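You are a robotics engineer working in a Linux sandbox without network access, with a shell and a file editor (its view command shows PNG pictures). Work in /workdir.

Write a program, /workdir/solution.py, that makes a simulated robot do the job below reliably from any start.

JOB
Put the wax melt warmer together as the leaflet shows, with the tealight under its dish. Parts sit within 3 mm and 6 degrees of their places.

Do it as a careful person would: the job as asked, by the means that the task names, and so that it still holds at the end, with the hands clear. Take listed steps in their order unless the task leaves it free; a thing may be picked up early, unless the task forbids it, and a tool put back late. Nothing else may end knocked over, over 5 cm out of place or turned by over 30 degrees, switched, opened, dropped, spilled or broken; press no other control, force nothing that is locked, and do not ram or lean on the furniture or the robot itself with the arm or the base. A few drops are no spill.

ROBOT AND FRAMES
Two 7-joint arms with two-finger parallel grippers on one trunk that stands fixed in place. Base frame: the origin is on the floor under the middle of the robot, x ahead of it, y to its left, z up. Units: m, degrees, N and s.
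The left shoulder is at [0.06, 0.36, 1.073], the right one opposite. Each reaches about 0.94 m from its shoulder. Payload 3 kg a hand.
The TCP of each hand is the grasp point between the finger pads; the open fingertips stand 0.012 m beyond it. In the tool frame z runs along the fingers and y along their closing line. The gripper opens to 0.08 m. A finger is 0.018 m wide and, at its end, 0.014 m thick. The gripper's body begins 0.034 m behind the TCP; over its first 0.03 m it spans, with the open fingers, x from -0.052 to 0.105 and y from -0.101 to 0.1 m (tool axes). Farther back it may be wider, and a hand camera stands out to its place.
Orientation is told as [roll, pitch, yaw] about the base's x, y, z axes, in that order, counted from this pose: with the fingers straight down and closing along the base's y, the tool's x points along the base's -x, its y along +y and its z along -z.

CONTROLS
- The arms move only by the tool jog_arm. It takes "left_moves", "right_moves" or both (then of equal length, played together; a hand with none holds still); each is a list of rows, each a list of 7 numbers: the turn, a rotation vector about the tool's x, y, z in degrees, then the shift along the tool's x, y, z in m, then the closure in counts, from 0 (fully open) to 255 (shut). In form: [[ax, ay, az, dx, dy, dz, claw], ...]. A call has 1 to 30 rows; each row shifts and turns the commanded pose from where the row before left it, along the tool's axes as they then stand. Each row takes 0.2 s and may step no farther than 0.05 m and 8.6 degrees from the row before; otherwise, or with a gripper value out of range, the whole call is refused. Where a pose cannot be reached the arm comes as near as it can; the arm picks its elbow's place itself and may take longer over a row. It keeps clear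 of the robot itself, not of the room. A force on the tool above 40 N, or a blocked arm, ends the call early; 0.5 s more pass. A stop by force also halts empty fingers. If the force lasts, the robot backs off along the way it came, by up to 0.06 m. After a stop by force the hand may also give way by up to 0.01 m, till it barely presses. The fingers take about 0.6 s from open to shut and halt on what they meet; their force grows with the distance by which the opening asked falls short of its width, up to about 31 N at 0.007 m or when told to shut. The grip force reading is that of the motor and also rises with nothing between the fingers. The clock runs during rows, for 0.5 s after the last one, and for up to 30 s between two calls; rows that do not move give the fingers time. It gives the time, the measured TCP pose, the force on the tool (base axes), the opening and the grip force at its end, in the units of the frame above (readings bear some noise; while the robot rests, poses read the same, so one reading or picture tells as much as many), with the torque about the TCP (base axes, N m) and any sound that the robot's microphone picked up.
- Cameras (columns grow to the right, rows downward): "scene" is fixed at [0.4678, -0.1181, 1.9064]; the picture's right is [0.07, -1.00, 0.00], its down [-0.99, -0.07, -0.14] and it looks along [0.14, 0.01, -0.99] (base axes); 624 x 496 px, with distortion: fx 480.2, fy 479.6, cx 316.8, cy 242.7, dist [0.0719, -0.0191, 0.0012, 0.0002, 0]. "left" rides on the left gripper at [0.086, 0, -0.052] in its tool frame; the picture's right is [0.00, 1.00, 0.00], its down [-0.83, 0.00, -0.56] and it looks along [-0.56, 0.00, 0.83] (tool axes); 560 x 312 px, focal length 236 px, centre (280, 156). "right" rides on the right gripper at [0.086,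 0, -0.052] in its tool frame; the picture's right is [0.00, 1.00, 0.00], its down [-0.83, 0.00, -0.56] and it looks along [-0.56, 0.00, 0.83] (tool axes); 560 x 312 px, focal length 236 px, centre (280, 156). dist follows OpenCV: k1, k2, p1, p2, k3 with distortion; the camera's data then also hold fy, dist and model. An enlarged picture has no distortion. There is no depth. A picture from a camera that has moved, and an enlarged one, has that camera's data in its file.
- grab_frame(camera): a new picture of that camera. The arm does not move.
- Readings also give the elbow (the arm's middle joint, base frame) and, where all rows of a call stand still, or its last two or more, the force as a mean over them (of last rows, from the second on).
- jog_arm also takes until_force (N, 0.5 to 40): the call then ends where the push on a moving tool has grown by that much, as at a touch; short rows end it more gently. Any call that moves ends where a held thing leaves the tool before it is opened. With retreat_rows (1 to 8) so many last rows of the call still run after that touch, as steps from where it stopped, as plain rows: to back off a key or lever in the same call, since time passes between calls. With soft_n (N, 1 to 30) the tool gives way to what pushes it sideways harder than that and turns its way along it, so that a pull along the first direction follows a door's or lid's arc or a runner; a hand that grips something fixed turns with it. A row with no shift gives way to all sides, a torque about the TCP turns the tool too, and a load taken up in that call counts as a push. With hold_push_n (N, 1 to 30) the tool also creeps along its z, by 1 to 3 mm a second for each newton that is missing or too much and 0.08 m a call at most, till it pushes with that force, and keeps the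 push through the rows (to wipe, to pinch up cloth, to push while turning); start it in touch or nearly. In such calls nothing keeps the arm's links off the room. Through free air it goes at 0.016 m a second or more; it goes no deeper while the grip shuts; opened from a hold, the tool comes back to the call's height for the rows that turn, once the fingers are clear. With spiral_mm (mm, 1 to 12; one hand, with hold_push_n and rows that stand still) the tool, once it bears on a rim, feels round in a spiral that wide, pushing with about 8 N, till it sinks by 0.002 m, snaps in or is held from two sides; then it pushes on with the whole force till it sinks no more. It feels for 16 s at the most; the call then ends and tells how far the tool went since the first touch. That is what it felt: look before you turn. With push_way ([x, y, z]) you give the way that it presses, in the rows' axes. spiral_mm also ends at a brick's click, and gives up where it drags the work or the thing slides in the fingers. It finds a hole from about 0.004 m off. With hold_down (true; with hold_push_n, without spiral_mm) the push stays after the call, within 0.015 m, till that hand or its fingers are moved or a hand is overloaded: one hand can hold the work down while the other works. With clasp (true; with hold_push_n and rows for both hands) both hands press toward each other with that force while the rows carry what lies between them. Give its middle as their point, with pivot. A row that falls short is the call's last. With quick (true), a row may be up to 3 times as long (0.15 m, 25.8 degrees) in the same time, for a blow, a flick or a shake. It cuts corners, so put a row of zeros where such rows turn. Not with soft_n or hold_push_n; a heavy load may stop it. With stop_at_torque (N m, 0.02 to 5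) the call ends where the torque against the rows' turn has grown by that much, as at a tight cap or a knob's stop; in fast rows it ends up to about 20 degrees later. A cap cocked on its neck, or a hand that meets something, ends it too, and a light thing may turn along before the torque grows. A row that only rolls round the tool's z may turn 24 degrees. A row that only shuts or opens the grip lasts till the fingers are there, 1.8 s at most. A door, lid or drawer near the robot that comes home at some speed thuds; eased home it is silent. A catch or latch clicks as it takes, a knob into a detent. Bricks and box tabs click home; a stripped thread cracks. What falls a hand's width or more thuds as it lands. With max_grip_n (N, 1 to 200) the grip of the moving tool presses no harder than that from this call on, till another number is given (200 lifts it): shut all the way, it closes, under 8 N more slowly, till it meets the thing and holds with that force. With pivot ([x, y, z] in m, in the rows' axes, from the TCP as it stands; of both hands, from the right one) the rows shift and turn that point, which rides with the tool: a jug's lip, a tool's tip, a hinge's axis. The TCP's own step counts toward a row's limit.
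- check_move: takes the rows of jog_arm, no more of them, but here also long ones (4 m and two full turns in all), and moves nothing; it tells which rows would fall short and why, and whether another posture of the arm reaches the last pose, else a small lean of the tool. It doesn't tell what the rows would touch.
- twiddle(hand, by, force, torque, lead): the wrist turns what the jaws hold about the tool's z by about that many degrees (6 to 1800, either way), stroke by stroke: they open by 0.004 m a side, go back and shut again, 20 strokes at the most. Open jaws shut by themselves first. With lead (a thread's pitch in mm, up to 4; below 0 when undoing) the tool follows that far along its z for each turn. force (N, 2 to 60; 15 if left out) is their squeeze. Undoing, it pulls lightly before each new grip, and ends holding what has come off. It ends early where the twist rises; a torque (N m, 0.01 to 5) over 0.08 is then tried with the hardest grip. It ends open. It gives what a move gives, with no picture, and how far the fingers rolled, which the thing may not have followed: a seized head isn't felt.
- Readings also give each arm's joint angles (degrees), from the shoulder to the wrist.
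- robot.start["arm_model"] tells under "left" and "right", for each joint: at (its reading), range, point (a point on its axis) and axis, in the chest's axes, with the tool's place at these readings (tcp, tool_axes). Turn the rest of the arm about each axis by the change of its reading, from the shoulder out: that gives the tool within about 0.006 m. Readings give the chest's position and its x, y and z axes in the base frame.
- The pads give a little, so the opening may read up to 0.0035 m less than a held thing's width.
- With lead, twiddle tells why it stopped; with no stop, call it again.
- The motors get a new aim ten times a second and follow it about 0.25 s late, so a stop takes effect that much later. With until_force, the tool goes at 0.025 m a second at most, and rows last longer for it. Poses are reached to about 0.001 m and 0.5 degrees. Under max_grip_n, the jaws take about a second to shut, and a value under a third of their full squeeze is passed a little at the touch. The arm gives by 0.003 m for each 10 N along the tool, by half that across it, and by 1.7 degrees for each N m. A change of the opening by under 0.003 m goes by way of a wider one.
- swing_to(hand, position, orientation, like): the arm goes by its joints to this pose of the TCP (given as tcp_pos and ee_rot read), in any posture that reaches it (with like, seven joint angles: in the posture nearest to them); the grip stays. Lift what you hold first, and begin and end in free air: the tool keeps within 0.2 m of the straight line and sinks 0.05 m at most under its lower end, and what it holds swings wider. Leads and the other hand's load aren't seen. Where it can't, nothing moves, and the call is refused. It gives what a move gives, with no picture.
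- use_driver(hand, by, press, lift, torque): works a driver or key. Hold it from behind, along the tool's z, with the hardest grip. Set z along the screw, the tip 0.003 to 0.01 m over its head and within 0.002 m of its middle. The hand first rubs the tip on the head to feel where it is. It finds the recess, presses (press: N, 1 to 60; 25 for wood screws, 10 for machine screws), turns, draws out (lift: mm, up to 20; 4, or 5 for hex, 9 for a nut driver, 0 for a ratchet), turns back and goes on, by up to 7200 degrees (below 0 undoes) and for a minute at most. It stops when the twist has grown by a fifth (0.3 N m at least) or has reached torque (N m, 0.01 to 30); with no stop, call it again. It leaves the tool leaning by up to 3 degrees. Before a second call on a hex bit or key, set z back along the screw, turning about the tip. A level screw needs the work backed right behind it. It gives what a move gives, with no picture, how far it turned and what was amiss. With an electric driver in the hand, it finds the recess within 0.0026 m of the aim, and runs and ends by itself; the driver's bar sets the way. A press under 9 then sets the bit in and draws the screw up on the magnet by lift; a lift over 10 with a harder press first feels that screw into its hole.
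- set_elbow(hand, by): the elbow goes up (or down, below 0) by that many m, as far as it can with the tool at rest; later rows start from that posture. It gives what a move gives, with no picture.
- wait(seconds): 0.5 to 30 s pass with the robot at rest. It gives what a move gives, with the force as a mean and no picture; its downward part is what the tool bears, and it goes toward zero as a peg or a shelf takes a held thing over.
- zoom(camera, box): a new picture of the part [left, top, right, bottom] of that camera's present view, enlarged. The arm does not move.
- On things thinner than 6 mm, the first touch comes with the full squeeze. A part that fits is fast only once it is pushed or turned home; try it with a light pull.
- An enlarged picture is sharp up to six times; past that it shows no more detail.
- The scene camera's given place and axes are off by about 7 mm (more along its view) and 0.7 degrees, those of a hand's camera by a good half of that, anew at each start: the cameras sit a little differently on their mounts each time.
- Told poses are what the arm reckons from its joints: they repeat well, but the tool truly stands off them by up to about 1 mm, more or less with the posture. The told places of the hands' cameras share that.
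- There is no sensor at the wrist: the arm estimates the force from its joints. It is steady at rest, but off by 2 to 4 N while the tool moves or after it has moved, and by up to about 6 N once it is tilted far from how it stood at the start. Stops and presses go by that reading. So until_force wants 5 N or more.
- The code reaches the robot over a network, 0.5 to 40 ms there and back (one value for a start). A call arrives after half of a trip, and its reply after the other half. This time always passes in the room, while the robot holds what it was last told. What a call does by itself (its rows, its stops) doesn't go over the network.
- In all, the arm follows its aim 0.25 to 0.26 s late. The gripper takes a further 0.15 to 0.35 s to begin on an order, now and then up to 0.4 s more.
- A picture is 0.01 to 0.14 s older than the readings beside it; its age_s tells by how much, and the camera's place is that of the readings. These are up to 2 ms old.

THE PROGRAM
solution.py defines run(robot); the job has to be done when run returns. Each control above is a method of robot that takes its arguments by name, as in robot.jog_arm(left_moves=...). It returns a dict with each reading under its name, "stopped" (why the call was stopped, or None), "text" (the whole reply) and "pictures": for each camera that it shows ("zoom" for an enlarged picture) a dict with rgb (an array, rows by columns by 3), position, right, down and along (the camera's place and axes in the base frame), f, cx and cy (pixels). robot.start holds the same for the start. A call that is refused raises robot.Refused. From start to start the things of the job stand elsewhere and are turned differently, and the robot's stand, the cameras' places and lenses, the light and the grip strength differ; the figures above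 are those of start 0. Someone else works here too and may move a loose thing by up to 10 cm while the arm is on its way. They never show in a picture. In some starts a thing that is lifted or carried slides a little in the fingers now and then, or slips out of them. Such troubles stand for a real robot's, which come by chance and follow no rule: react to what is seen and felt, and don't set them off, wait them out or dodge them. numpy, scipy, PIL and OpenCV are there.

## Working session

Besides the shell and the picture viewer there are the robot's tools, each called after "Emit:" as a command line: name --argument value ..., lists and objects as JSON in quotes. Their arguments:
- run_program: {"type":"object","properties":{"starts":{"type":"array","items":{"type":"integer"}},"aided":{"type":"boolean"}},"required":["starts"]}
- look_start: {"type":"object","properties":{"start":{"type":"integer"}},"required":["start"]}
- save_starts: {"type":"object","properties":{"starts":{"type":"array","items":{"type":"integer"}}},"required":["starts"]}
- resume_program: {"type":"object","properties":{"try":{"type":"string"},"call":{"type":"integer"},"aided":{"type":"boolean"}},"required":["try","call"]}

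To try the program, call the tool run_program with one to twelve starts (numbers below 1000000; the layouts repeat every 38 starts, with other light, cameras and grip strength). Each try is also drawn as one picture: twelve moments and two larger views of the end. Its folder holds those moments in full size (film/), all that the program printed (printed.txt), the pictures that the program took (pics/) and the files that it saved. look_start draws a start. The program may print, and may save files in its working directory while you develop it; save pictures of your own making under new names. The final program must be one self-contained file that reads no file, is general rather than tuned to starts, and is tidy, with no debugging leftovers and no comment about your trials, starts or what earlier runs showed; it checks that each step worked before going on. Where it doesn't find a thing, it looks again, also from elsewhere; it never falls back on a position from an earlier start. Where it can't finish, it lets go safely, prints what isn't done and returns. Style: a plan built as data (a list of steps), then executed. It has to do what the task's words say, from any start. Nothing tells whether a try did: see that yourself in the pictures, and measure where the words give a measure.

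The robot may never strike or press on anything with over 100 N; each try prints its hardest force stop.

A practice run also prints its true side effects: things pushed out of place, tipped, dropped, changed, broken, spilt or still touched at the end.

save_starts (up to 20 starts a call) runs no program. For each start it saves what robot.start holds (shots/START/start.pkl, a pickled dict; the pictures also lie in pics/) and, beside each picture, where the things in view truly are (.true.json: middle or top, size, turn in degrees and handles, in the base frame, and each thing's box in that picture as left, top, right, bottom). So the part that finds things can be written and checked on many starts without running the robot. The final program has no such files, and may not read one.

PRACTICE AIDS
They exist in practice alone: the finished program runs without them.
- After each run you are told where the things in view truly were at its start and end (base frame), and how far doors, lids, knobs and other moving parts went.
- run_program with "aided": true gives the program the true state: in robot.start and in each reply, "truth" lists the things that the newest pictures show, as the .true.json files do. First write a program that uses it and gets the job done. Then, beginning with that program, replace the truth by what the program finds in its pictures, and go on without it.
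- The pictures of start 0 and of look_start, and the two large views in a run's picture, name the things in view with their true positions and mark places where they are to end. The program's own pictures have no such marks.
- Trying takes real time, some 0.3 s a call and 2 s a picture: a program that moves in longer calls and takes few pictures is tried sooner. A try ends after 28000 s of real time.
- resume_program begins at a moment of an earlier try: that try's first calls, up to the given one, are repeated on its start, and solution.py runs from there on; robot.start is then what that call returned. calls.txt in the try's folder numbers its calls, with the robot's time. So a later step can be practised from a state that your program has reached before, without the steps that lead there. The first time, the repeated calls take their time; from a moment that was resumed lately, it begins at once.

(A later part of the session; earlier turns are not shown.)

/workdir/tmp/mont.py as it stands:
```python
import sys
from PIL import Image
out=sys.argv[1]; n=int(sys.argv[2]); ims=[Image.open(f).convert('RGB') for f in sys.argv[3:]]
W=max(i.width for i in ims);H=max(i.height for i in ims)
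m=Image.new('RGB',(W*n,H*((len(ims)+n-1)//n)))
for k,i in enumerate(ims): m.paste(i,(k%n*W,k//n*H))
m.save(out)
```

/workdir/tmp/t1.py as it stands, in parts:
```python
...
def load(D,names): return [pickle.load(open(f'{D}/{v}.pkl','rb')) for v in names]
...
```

View /workdir/tmp/a.png

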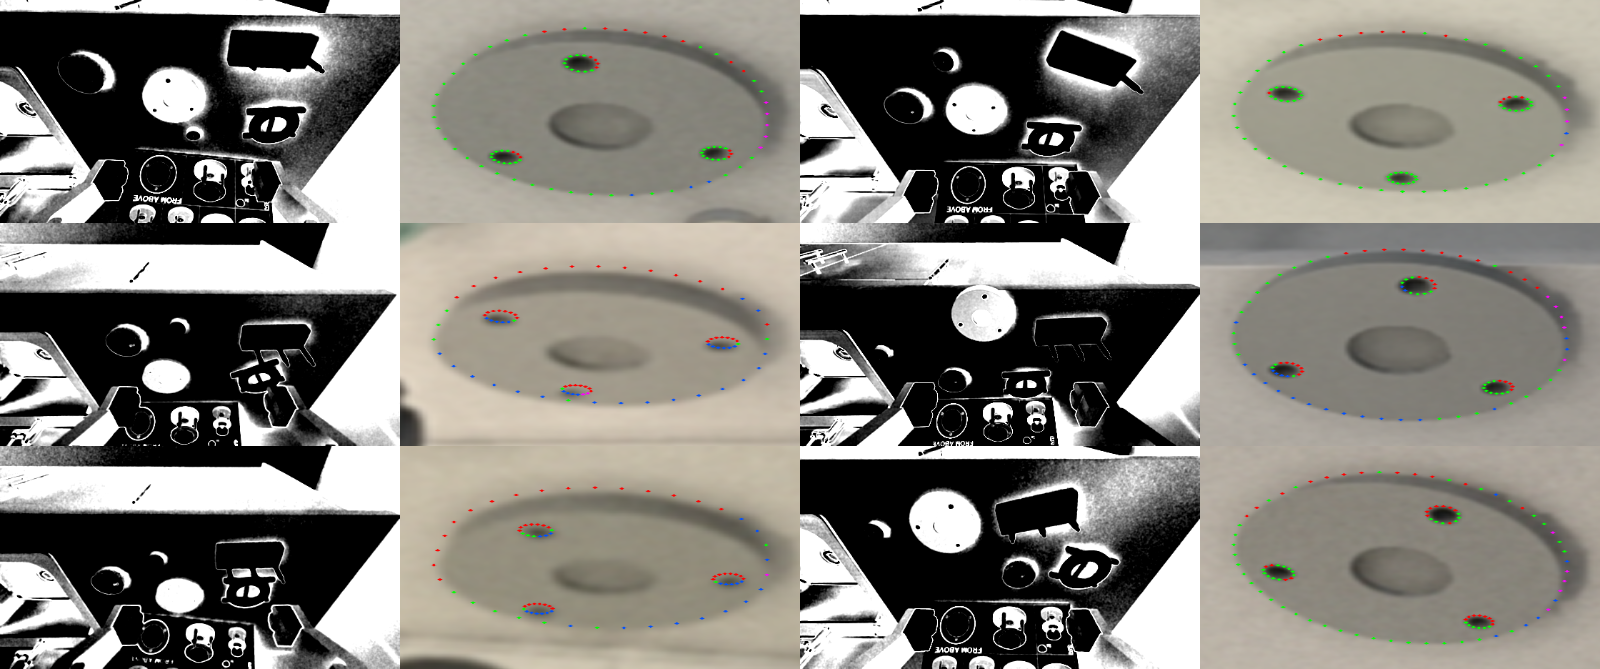

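```bash
cd /workdir && python tmp/mont.py tmp/a.png 3 runs/006_start2/{t0,t2,l1b,l1d,l1e,r0,r2,r3,r5,d0,d2,d3}.png; cat runs/006_start2/printed.txt | cut -c1-220 | sed -n 1,200p | grep -v "^right t" | head -90
```

```text
left t 3.1 go [0.4  0.3  1.25] err mm [-1.  -0.4 -0.3] deg [ 0.   0.  -0.1] F [0.  0.9 0. ] open 0.0799
grip 255 11.2 0.0367 13.5 [ 1.8 -1.1 -1. ]
    t0 [([0.75, -0.398, 0.921], -58.0, 0)]
    t1 [([0.75, -0.398, 0.961], -58.0, 0)]
    t2 [([0.68, -0.277, 0.948], -58.0, 0)]
STOPPED stopped in row 9 (right hand): the force on the tool changed by as much as was asked; the commanded pose now lies on the row's line, as far along as the tool got
    [ 0.6801 -0.2766  0.9456] t: 17.4 []
   wait [ 0.6801 -0.2766  0.9456] [2.9, 0.54, -0.28]
    t3 [([0.68, -0.277, 0.937], -58.0, 0)]
grip 80 19.7 0.0547 0.0 [ 3.1  1.3 -0.2]
    t4 [([0.68, -0.277, 0.937], -58.0, 0)]
    l0a [([0.542, 0.025, 0.964], -88.0, 0), ([0.544, -0.025, 0.964], -88.0, 0), ([0.545, -0.075, 0.964], -88.0, 0)]
    l0b [([0.542, 0.025, 0.964], -88.0, 0), ([0.544, -0.025, 0.964], -88.0, 0), ([0.545, -0.075, 0.964], -88.0, 0)]
grip 255 26.3 0.0092 37.7 [ 0.8  0.4 -0.2]
    l0c [([0.542, 0.025, 0.964], -88.0, 0), ([0.544, -0.025, 0.964], -88.0, 0), ([0.545, -0.075, 0.964], -88.0, 0)]
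    l0d [([0.542, 0.025, 0.964], -88.0, 0), ([0.544, -0.025, 0.964], -88.0, 0), ([0.545, -0.075, 1.083], -88.0, 0)]
    l0e [([0.542, 0.025, 0.964], -88.0, 0), ([0.544, -0.025, 0.964], -88.0, 0), ([0.729, -0.27, 0.988], -88.0, 0)]
STOPPED stopped in row 15 (right hand): the force on the tool changed by as much as was asked; the commanded pose now lies on the row's line, as far along as the tool got
    [ 0.7302 -0.2701  0.9939] t: 35.5 []
   wait [ 0.7302 -0.2701  0.9939] [1.61, 0.34, -0.28]
    l0f [([0.542, 0.025, 0.964], -88.0, 0), ([0.544, -0.025, 0.964], -88.0, 0), ([0.729, -0.271, 0.966], -88.0, 0)]
grip 160 37.9 0.0292 0.0 [ 2.1 -0.4 -0.6]
    l0g [([0.542, 0.025, 0.964], -88.0, 0), ([0.544, -0.025, 0.964], -88.0, 0), ([0.729, -0.271, 0.966], -88.0, 0)]
    l1a [([0.542, 0.025, 0.964], -88.0, 0), ([0.544, -0.025, 0.964], -88.0, 0), ([0.729, -0.271, 0.966], -88.0, 0)]
    l1b [([0.542, 0.025, 0.964], -88.0, 0), ([0.544, -0.025, 0.964], -88.0, 0), ([0.729, -0.271, 0.966], -88.0, 0)]
grip 255 45.1 0.0092 38.2 [ 0.1  0.3 -0.7]
    l1c [([0.542, 0.025, 0.964], -88.0, 0), ([0.544, -0.026, 0.964], -88.0, 0), ([0.729, -0.271, 0.966], -88.0, 0)]
    l1d [([0.542, 0.025, 0.964], -88.0, 0), ([0.543, -0.026, 1.083], -88.0, 0), ([0.729, -0.271, 0.966], -88.0, 0)]
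    l1e [([0.542, 0.025, 0.964], -88.0, 0), ([0.649, -0.239, 0.988], -88.0, 0), ([0.729, -0.271, 0.966], -88.0, 0)]
STOPPED stopped in row 14 (right hand): the force on the tool changed by as much as was asked; the commanded pose now lies on the row's line, as far along as the tool got
    [ 0.6491 -0.2376  0.9936] t: 53.8 []
   wait [ 0.6492 -0.2376  0.9936] [0.33, 0.95, -0.78]
    l1f [([0.542, 0.025, 0.964], -88.0, 0), ([0.649, -0.238, 0.966], -88.0, 0), ([0.729, -0.271, 0.966], -88.0, 0)]
grip 160 56.5 0.0292 0.0 [ 0.1  0.  -0.8]
    l1g [([0.542, 0.025, 0.964], -88.0, 0), ([0.649, -0.238, 0.966], -88.0, 0), ([0.729, -0.271, 0.966], -88.0, 0)]
    l2a [([0.542, 0.025, 0.964], -88.0, 0), ([0.649, -0.238, 0.966], -88.0, 0), ([0.729, -0.271, 0.966], -88.0, 0)]
    l2b [([0.542, 0.025, 0.964], -88.0, 0), ([0.649, -0.238, 0.966], -88.0, 0), ([0.729, -0.271, 0.966], -88.0, 0)]
grip 255 63.1 0.0092 38.4 [-0.1 -1.  -0.9]
    l2c [([0.542, 0.024, 0.964], -88.0, 0), ([0.649, -0.238, 0.966], -88.0, 0), ([0.729, -0.271, 0.966], -88.0, 0)]
    l2d [([0.545, 0.077, 0.93], 166.0, 108), ([0.649, -0.238, 0.966], -88.0, 0), ([0.729, -0.271, 0.966], -88.0, 0)]
STOPPED stopped in row 1 (right hand): the held thing left the tool; the commanded pose is now the measured one
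    l2e [([0.513, 0.104, 0.915], -54.0, 90), ([0.649, -0.238, 0.966], -88.0, 0), ([0.729, -0.271, 0.966], -88.0, 0)]
    [ 0.6611 -0.3224  0.9843] t: 72.6 []
   wait [ 0.6612 -0.3224  0.9846] [1.49, -0.18, -1.44]
    l2f [([0.513, 0.104, 0.915], -54.0, 90), ([0.649, -0.238, 0.966], -88.0, 0), ([0.729, -0.271, 0.966], -88.0, 0)]
grip 160 75.1 0.0299 0.1 [ 1.3 -0.3 -1.1]
    l2g [([0.513, 0.104, 0.915], -54.0, 90), ([0.649, -0.238, 0.966], -88.0, 0), ([0.729, -0.271, 0.966], -88.0, 0)]
    b [([0.68, -0.277, 0.921], -82.0, 0)]
    r0 [([0.745, -0.08, 0.928], -86.0, 0)]
grip 255 82.4 0.0303 38.0 [-0.3 -1.  -1. ]
    r1 [([0.745, -0.08, 0.928], -86.0, 0)]
    r2 [([0.745, -0.08, 1.042], -86.0, 0)]
t: 85.1
left_tcp_pos: [0.3994, 0.3003, 1.2498]
left_ee_rot: [0.1, 0.1, -0.1]
left_ft_force: [-0.3, 0.0, -0.2]
left_mean force: [-0.49, 0.02, -0.27]
left_ft_torque: [0.02, 0.09, 0.06]
left_opening: 0.0799
left_finger_force: 0.1
left_joint angles: [18.2, -37.7, -5.6, 127.4, -3.4, 90.3, 13.7]
left_elbow: [-0.0598, 0.4082, 1.373]
right_tcp_pos: [0.7478, -0.1265, 1.0502]
right_ee_rot: [0.1, 0.0, 4.1]
right_ft_force: [1.5, -1.0, -2.3]
right_mean force: [1.72, -1.32, -2.05]
right_ft_torque: [-0.15, 0.11, 0.21]
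right_opening: 0.0303
right_finger_force: 38.2
right_joint angles: [15.3, 34.5, 4.9, 72.1, -2.8, 73.5, 16.1]
right_elbow: [0.296, -0.2881, 1.287]
chest position: [-0.0, 0.0, 1.0731]
chest axes: [[1.0, 0.0, 0.0], [0.0, 1.0, 0.0], [0.0, 0.0, 1.0]]
    r3 [([0.68, -0.277, 1.021], -80.0, 1)]
STOPPED stopped in row 13 (right hand): the force on the tool changed by as much as was asked; the commanded pose now lies on the row's line, as far along as the tool got
    [ 0.6864 -0.3232  1.0146] t: 91.0 []
   wait [ 0.6864 -0.323   1.0147] [1.43, -1.17, -0.76]
    r4 [([0.681, -0.277, 1.006], -79.0, 2)]
grip 110 93.2 0.0456 0.1 [ 2.4 -0.6 -0.7]
    r5 [([0.679, -0.28, 1.001], -82.0, 14)]
    d0 [([0.6, -0.433, 0.926], 53.0, 0)]
grip 255 99.8 0.0048 37.7 [-0.3 -0.7  0. ]
    d1 [([0.601, -0.435, 0.926], 51.0, 0)]
    d2 [([0.601, -0.434, 1.052], 51.0, 0)]
[0.8, -2.01, -1.73]
    d3 [([0.68, -0.277, 1.032], 51.0, 0)]
STOPPED stopped in row 19 (right hand): the force on the tool changed by as much as was asked; the commanded pose now lies on the row's line, as far along as the tool got
    [ 0.68   -0.3156  1.0234] t: 109.8 []
   wait [ 0.6794 -0.3159  1.0233] [0.95, -1.37, 3.44]
    d4 [([0.68, -0.277, 1.008], 51.0, 6)]
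```

View /workdir/tmp/a.png

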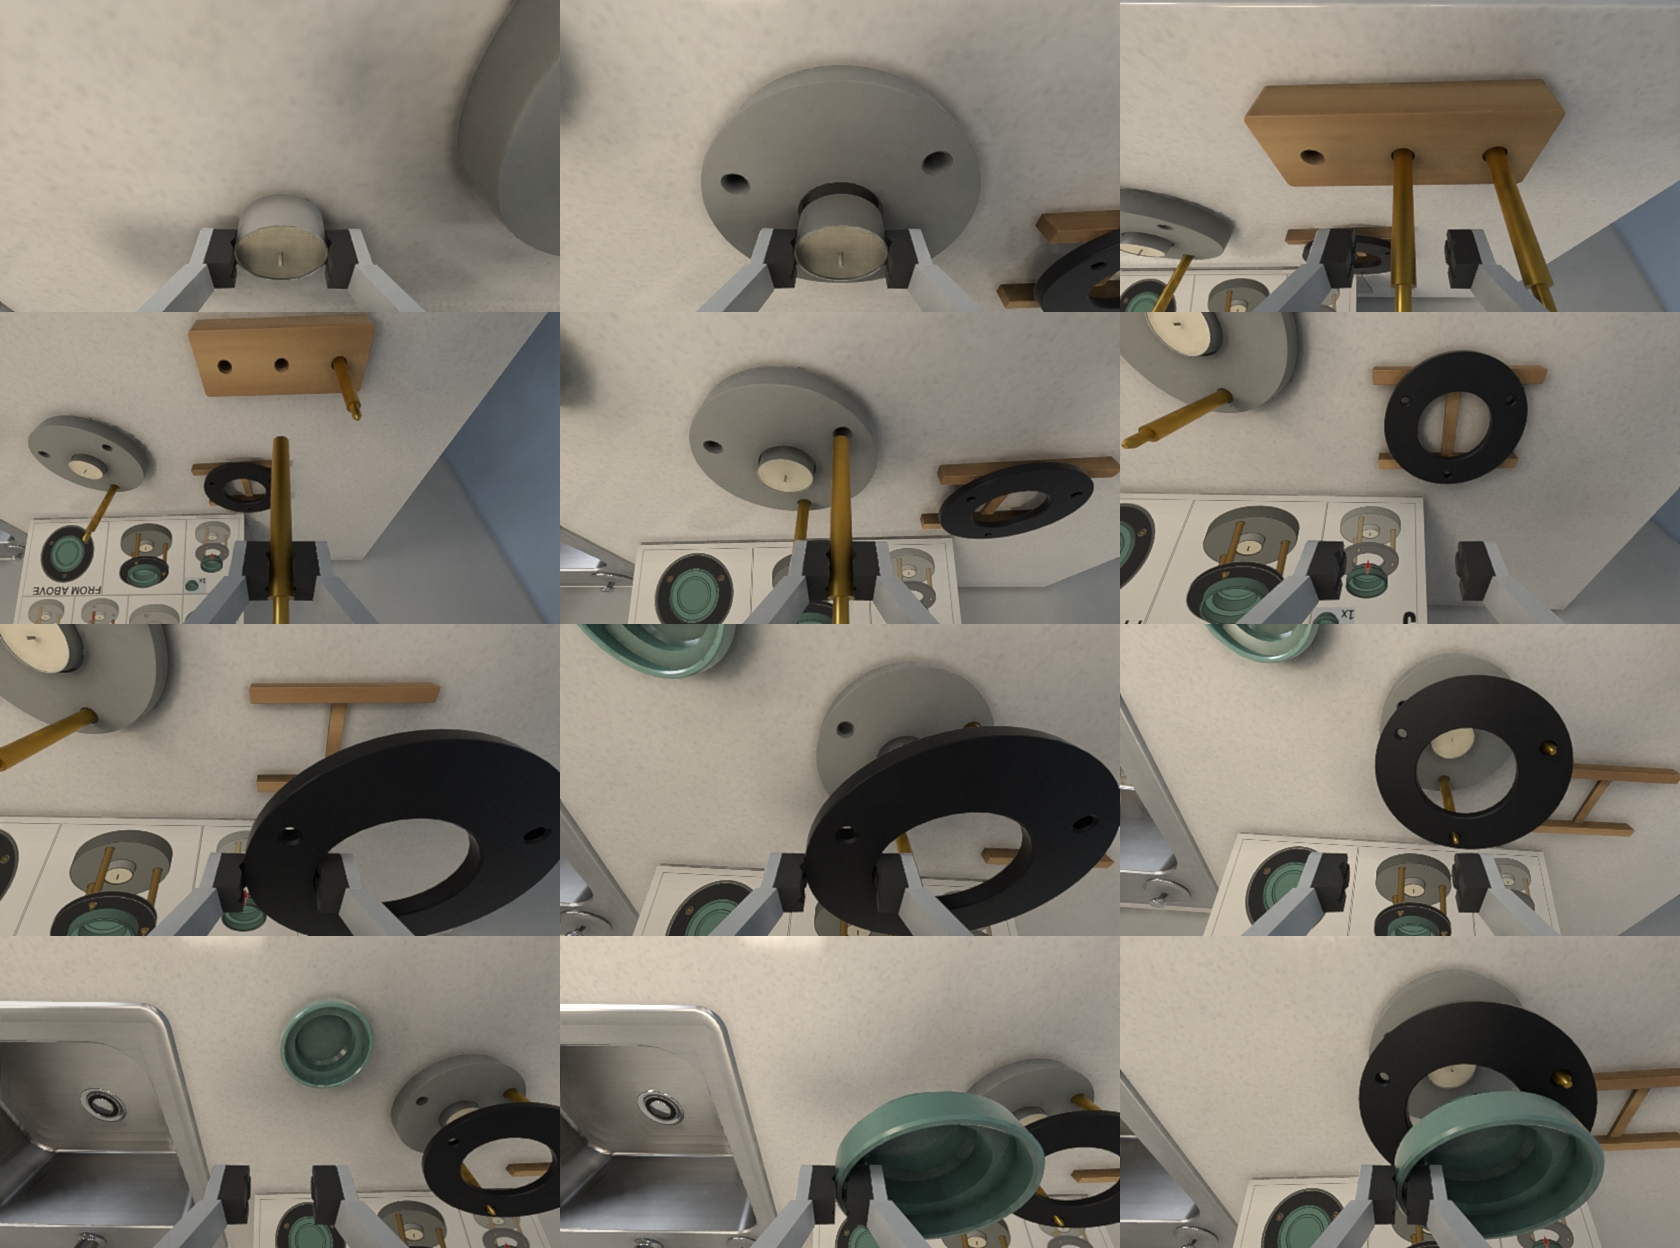

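```bash
cd /workdir && df -h . | tail -1; ls runs/007_start0/pics | head -30; cat runs/007_start0/printed.txt | cut -c1-200; cat runs/007_start0/calls.txt | cut -c1-150 | head; cat runs/007_start0/pics/*right.json | head -c 900; python - <<'E'
import pickle,numpy as np
s=pickle.load(open('shots/2/start.pkl','rb'));print(s.keys());print(s['arm_model']['right'])
for i in range(0,38,3):
    s=pickle.load(open(f'shots/{i}/start.pkl','rb'));print(s['left_tcp_pos'],s['right_tcp_pos'],s['right_ee_rot'],s['chest position'],s['chest axes'][0])
E
```

```text
/dev/vda        252G  1.8G   80G   3% /
000_left.json
000_left.png
000_right.json
000_right.png
000_scene.json
000_scene.png
003_right.json
003_right.png
007_right.json
007_right.png
009_right.json
009_right.png
013_right.json
013_right.png
015_right.json
015_right.png
016_zoom.json
016_zoom.png
020_right.json
020_right.png
021_zoom.json
021_zoom.png
023_right.json
023_right.png
024_zoom.json
024_zoom.png
left t 3.1 go [0.38 0.33 1.25] err mm [ 1.3 -1.   0.1] deg [0. 0. 0.] F [-1.3 -0.9 -1.3] open 0.0799
right t 4.8 go [ 0.6111 -0.3415  1.1955] err mm [ 0.2  0.4 -0.4] deg [ 0.  -0.  -0.1] F [-1.   1.1 -2.4] open 0.0799
right t 6.3 go [ 0.5233 -0.21    1.19  ] err mm [-0.7 -1.4  0.7] deg [-0.1  -0.1   0.09] F [ 2.4  0.8 -0.6] open 0.0799
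[ 0.5224 -0.2109  1.1907]
right t 8.8 go [ 0.6111 -0.0785  1.1955] err mm [-0.4  0.7  0.3] deg [-0.05  0.13 -0.19] F [-1.4  0.3  0.7] open 0.0799
right t 10.8 go [ 0.6858 -0.21    1.1923] err mm [-3.2  6.2 -0.3] deg [-0.01 -1.1  -1.3 ] F [-0.3  0.   2.1] open 0.0799
[ 0.6825 -0.2037  1.1918]
right t 14.4 go [ 0.6188 -0.237   1.0604] err mm [-0.7 -0.1  0.6] deg [-0.06  0.08 -0.1 ] F [0.2 2.1 0. ] open 0.0799
right t 16.9 go [ 0.5828 -0.267   1.0516] err mm [ 0.8 -0.6 -0.4] deg [0.1  0.   0.32] F [-2.   0.3 -0.8] open 0.0799
[ 0.5837 -0.2675  1.0512]
right t 20.4 go [ 0.6188 -0.297   1.0604] err mm [-0.2  0.1  0.1] deg [-0.15  0.13  0.2 ] F [-0.4  1.5  0.8] open 0.0799
1 3.1 s jog_arm
2 4.8 s jog_arm
3 4.8 s grab_frame
4 6.3 s jog_arm
5 7.3 s wait
6 7.3 s grab_frame
7 8.8 s jog_arm
8 8.8 s grab_frame
9 10.8 s jog_arm
10 11.8 s wait
{"position": [0.36, -0.3866, 1.251], "right": [-0.0009, 1.0, 0.0005], "down": [0.827, 0.0005, 0.5622], "along": [0.5622, 0.001, -0.827], "f": 236.2, "cx": 280.0, "cy": 156.0, "age_s": 0.049}{"position": [0.5384, -0.375, 1.2554], "right": [-0.4207, 0.9072, 0.0008], "down": [0.8009, 0.371, 0.47], "along": [0.4261, 0.1985, -0.8827], "f": 236.2, "cx": 280.0, "cy": 156.0, "age_s": 0.028}{"position": [0.4328, -0.2106, 1.2359], "right": [-0.0025, 1.0, -0.0003], "down": [0.786, 0.0022, 0.6182], "along": [0.6182, 0.0013, -0.786], "f": 236.2, "cx": 280.0, "cy": 156.0, "age_s": 0.036}{"position": [0.5381, -0.0431, 1.2561], "right": [0.4243, 0.9056, -0.0007], "down": [0.8002, -0.3746, 0.4684], "along": [0.4239, -0.1992, -0.8835], "f": 236.2, "cx": 280.0, "cy": 156.0, "age_s": 0.03}{"position": [0.6207, -0.2022, 1.2709], "right": [0.0226, 0.9997, 0.0], "down": [0.9737, -0.022, 0.2271], "along": [0.22dict_keys(['stopped', 'text', 't', 'left_tcp_pos', 'left_ee_rot',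 'left_ft_force', 'left_ft_torque', 'left_opening', 'left_finger_force', 'left_joint angles', 'left_elbow', 'right_tcp_pos', 'right_ee_rot', 'right_ft_force', 'right_ft_torque', 'right_opening', 'right_finger_force', 'right_joint angles', 'right_elbow', 'chest position', 'chest axes', 'pictures', 'arm_model'])
{'at': [1.46, -40.92, 1.78, 141.28, 1.11, 79.66, 2.55], 'range': [[-164.0, 164.0], [-99.0, 99.0], [-164.0, 164.0], [6.0, 174.0], [-164.0, 164.0], [-33.0, 179.0], [-209.0, 119.0]], 'point': [[0.06, -0.36, 0.0], [0.06, -0.36, 0.0], [-0.1469, -0.3653, 0.2388], [-0.0847, -0.3611, 0.2928], [0.3074, -0.3417, 0.3048], [0.3074, -0.3417, 0.3048], [0.3953, -0.3378, 0.1977]], 'axis': [[0.0, 0.0, 1.0], [-0.0254, 0.9997, 0.0], [-0.6548, -0.0166, 0.7556], [-0.0489, 0.9986, -0.0204], [0.9827, 0.0444, -0.1801], [-0.0454, 0.999, -0.0013], [-0.0005, -0.0013, -1.0]], 'slides': [False, False, False, False, False, False, False], 'tcp': [0.3952, -0.3379, 0.0977], 'tool_axes': [[-1.0, -0.001, 0.0005], [-0.001, 1.0, -0.0013], [-0.0005, -0.0013, -1.0]]}
[0.4844, 0.0197, 1.1818] [0.4464, -0.3867, 1.1994] [0.0, 0.1, 0.0] [0.0, -0.0001, 1.073] [1.0, 0.0, 0.0]
[0.5558, 0.0669, 1.2609] [0.5058, -0.4161, 1.2257] [0.0, 0.0, 0.0] [-0.0, -0.0, 1.073] [1.0, 0.0, 0.0]
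[0.4844, 0.032, 1.2193] [0.4572, -0.3998, 1.1608] [0.0, 0.0, 0.0] [0.0, -0.0, 1.0731] [1.0, 0.0, 0.0]
[0.5685, 0.0452, 1.22] [0.4125, -0.3514, 1.2083] [-0.1, -0.1, 0.2] [-0.0, -0.0, 1.073] [1.0, 0.0, 0.0]
[0.6185, 0.1163, 1.231] [0.4589, -0.4097, 1.2335] [-0.1, 0.0, 0.0] [0.0, 0.0002, 1.073] [1.0, 0.0, 0.0]
[0.5473, 0.024, 1.1621] [0.357, -0.369, 1.212] [0.0, 0.0, 0.0] [-0.0, 0.0001, 1.0729] [1.0, 0.0, 0.0]
[0.5461, 0.0148, 1.2028] [0.4602, -0.4309, 1.1722] [0.0, 0.1, 0.0] [-0.0001, -0.0001, 1.073] [1.0, 0.0, 0.0]
[0.6421, 0.139, 1.2214] [0.4188, -0.3824, 1.2486] [0.0, 0.2, 0.0] [0.0001, -0.0, 1.073] [1.0, 0.0, 0.0]
[0.3393, 0.489, 1.1656] [0.469, -0.4757, 1.2559] [0.0, 0.0, -0.1] [0.0, -0.0001, 1.0732] [1.0, 0.0, 0.0]
[0.5422, 0.0319, 1.2629] [0.4334, -0.4575, 1.2276] [0.0, 0.0, 0.0] [0.0, -0.0002, 1.0731] [1.0, 0.0, 0.0]
[0.485, 0.0078, 1.169] [0.4629, -0.3581, 1.1705] [0.0, 0.0, 0.1] [-0.0, 0.0, 1.0728] [1.0, 0.0, 0.0]
[0.5705, -0.0139, 1.1965] [0.4735, -0.4673, 1.2559] [0.0, 0.0, 0.0] [0.0002, 0.0001, 1.0731] [1.0, 0.0, 0.0]
[0.4838, 0.0315, 1.1569] [0.3595, -0.3761, 1.1661] [0.0, 0.0, -0.1] [0.0001, 0.0002, 1.073] [1.0, 0.0, 0.0]
```

```bash
cd /workdir && ls runs/006_start2/film; python - <<'E'
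from PIL import Image
im=Image.open('runs/006_start2/film.png');print(im.size)
E
```

```text
00_0s.png
01_12s.png
02_17s.png
03_30s.png
04_42s.png
05_55s.png
06_60s.png
07_73s.png
08_84s.png
09_96s.png
10_102s.png
11_114s.png
(1280, 1000)
```

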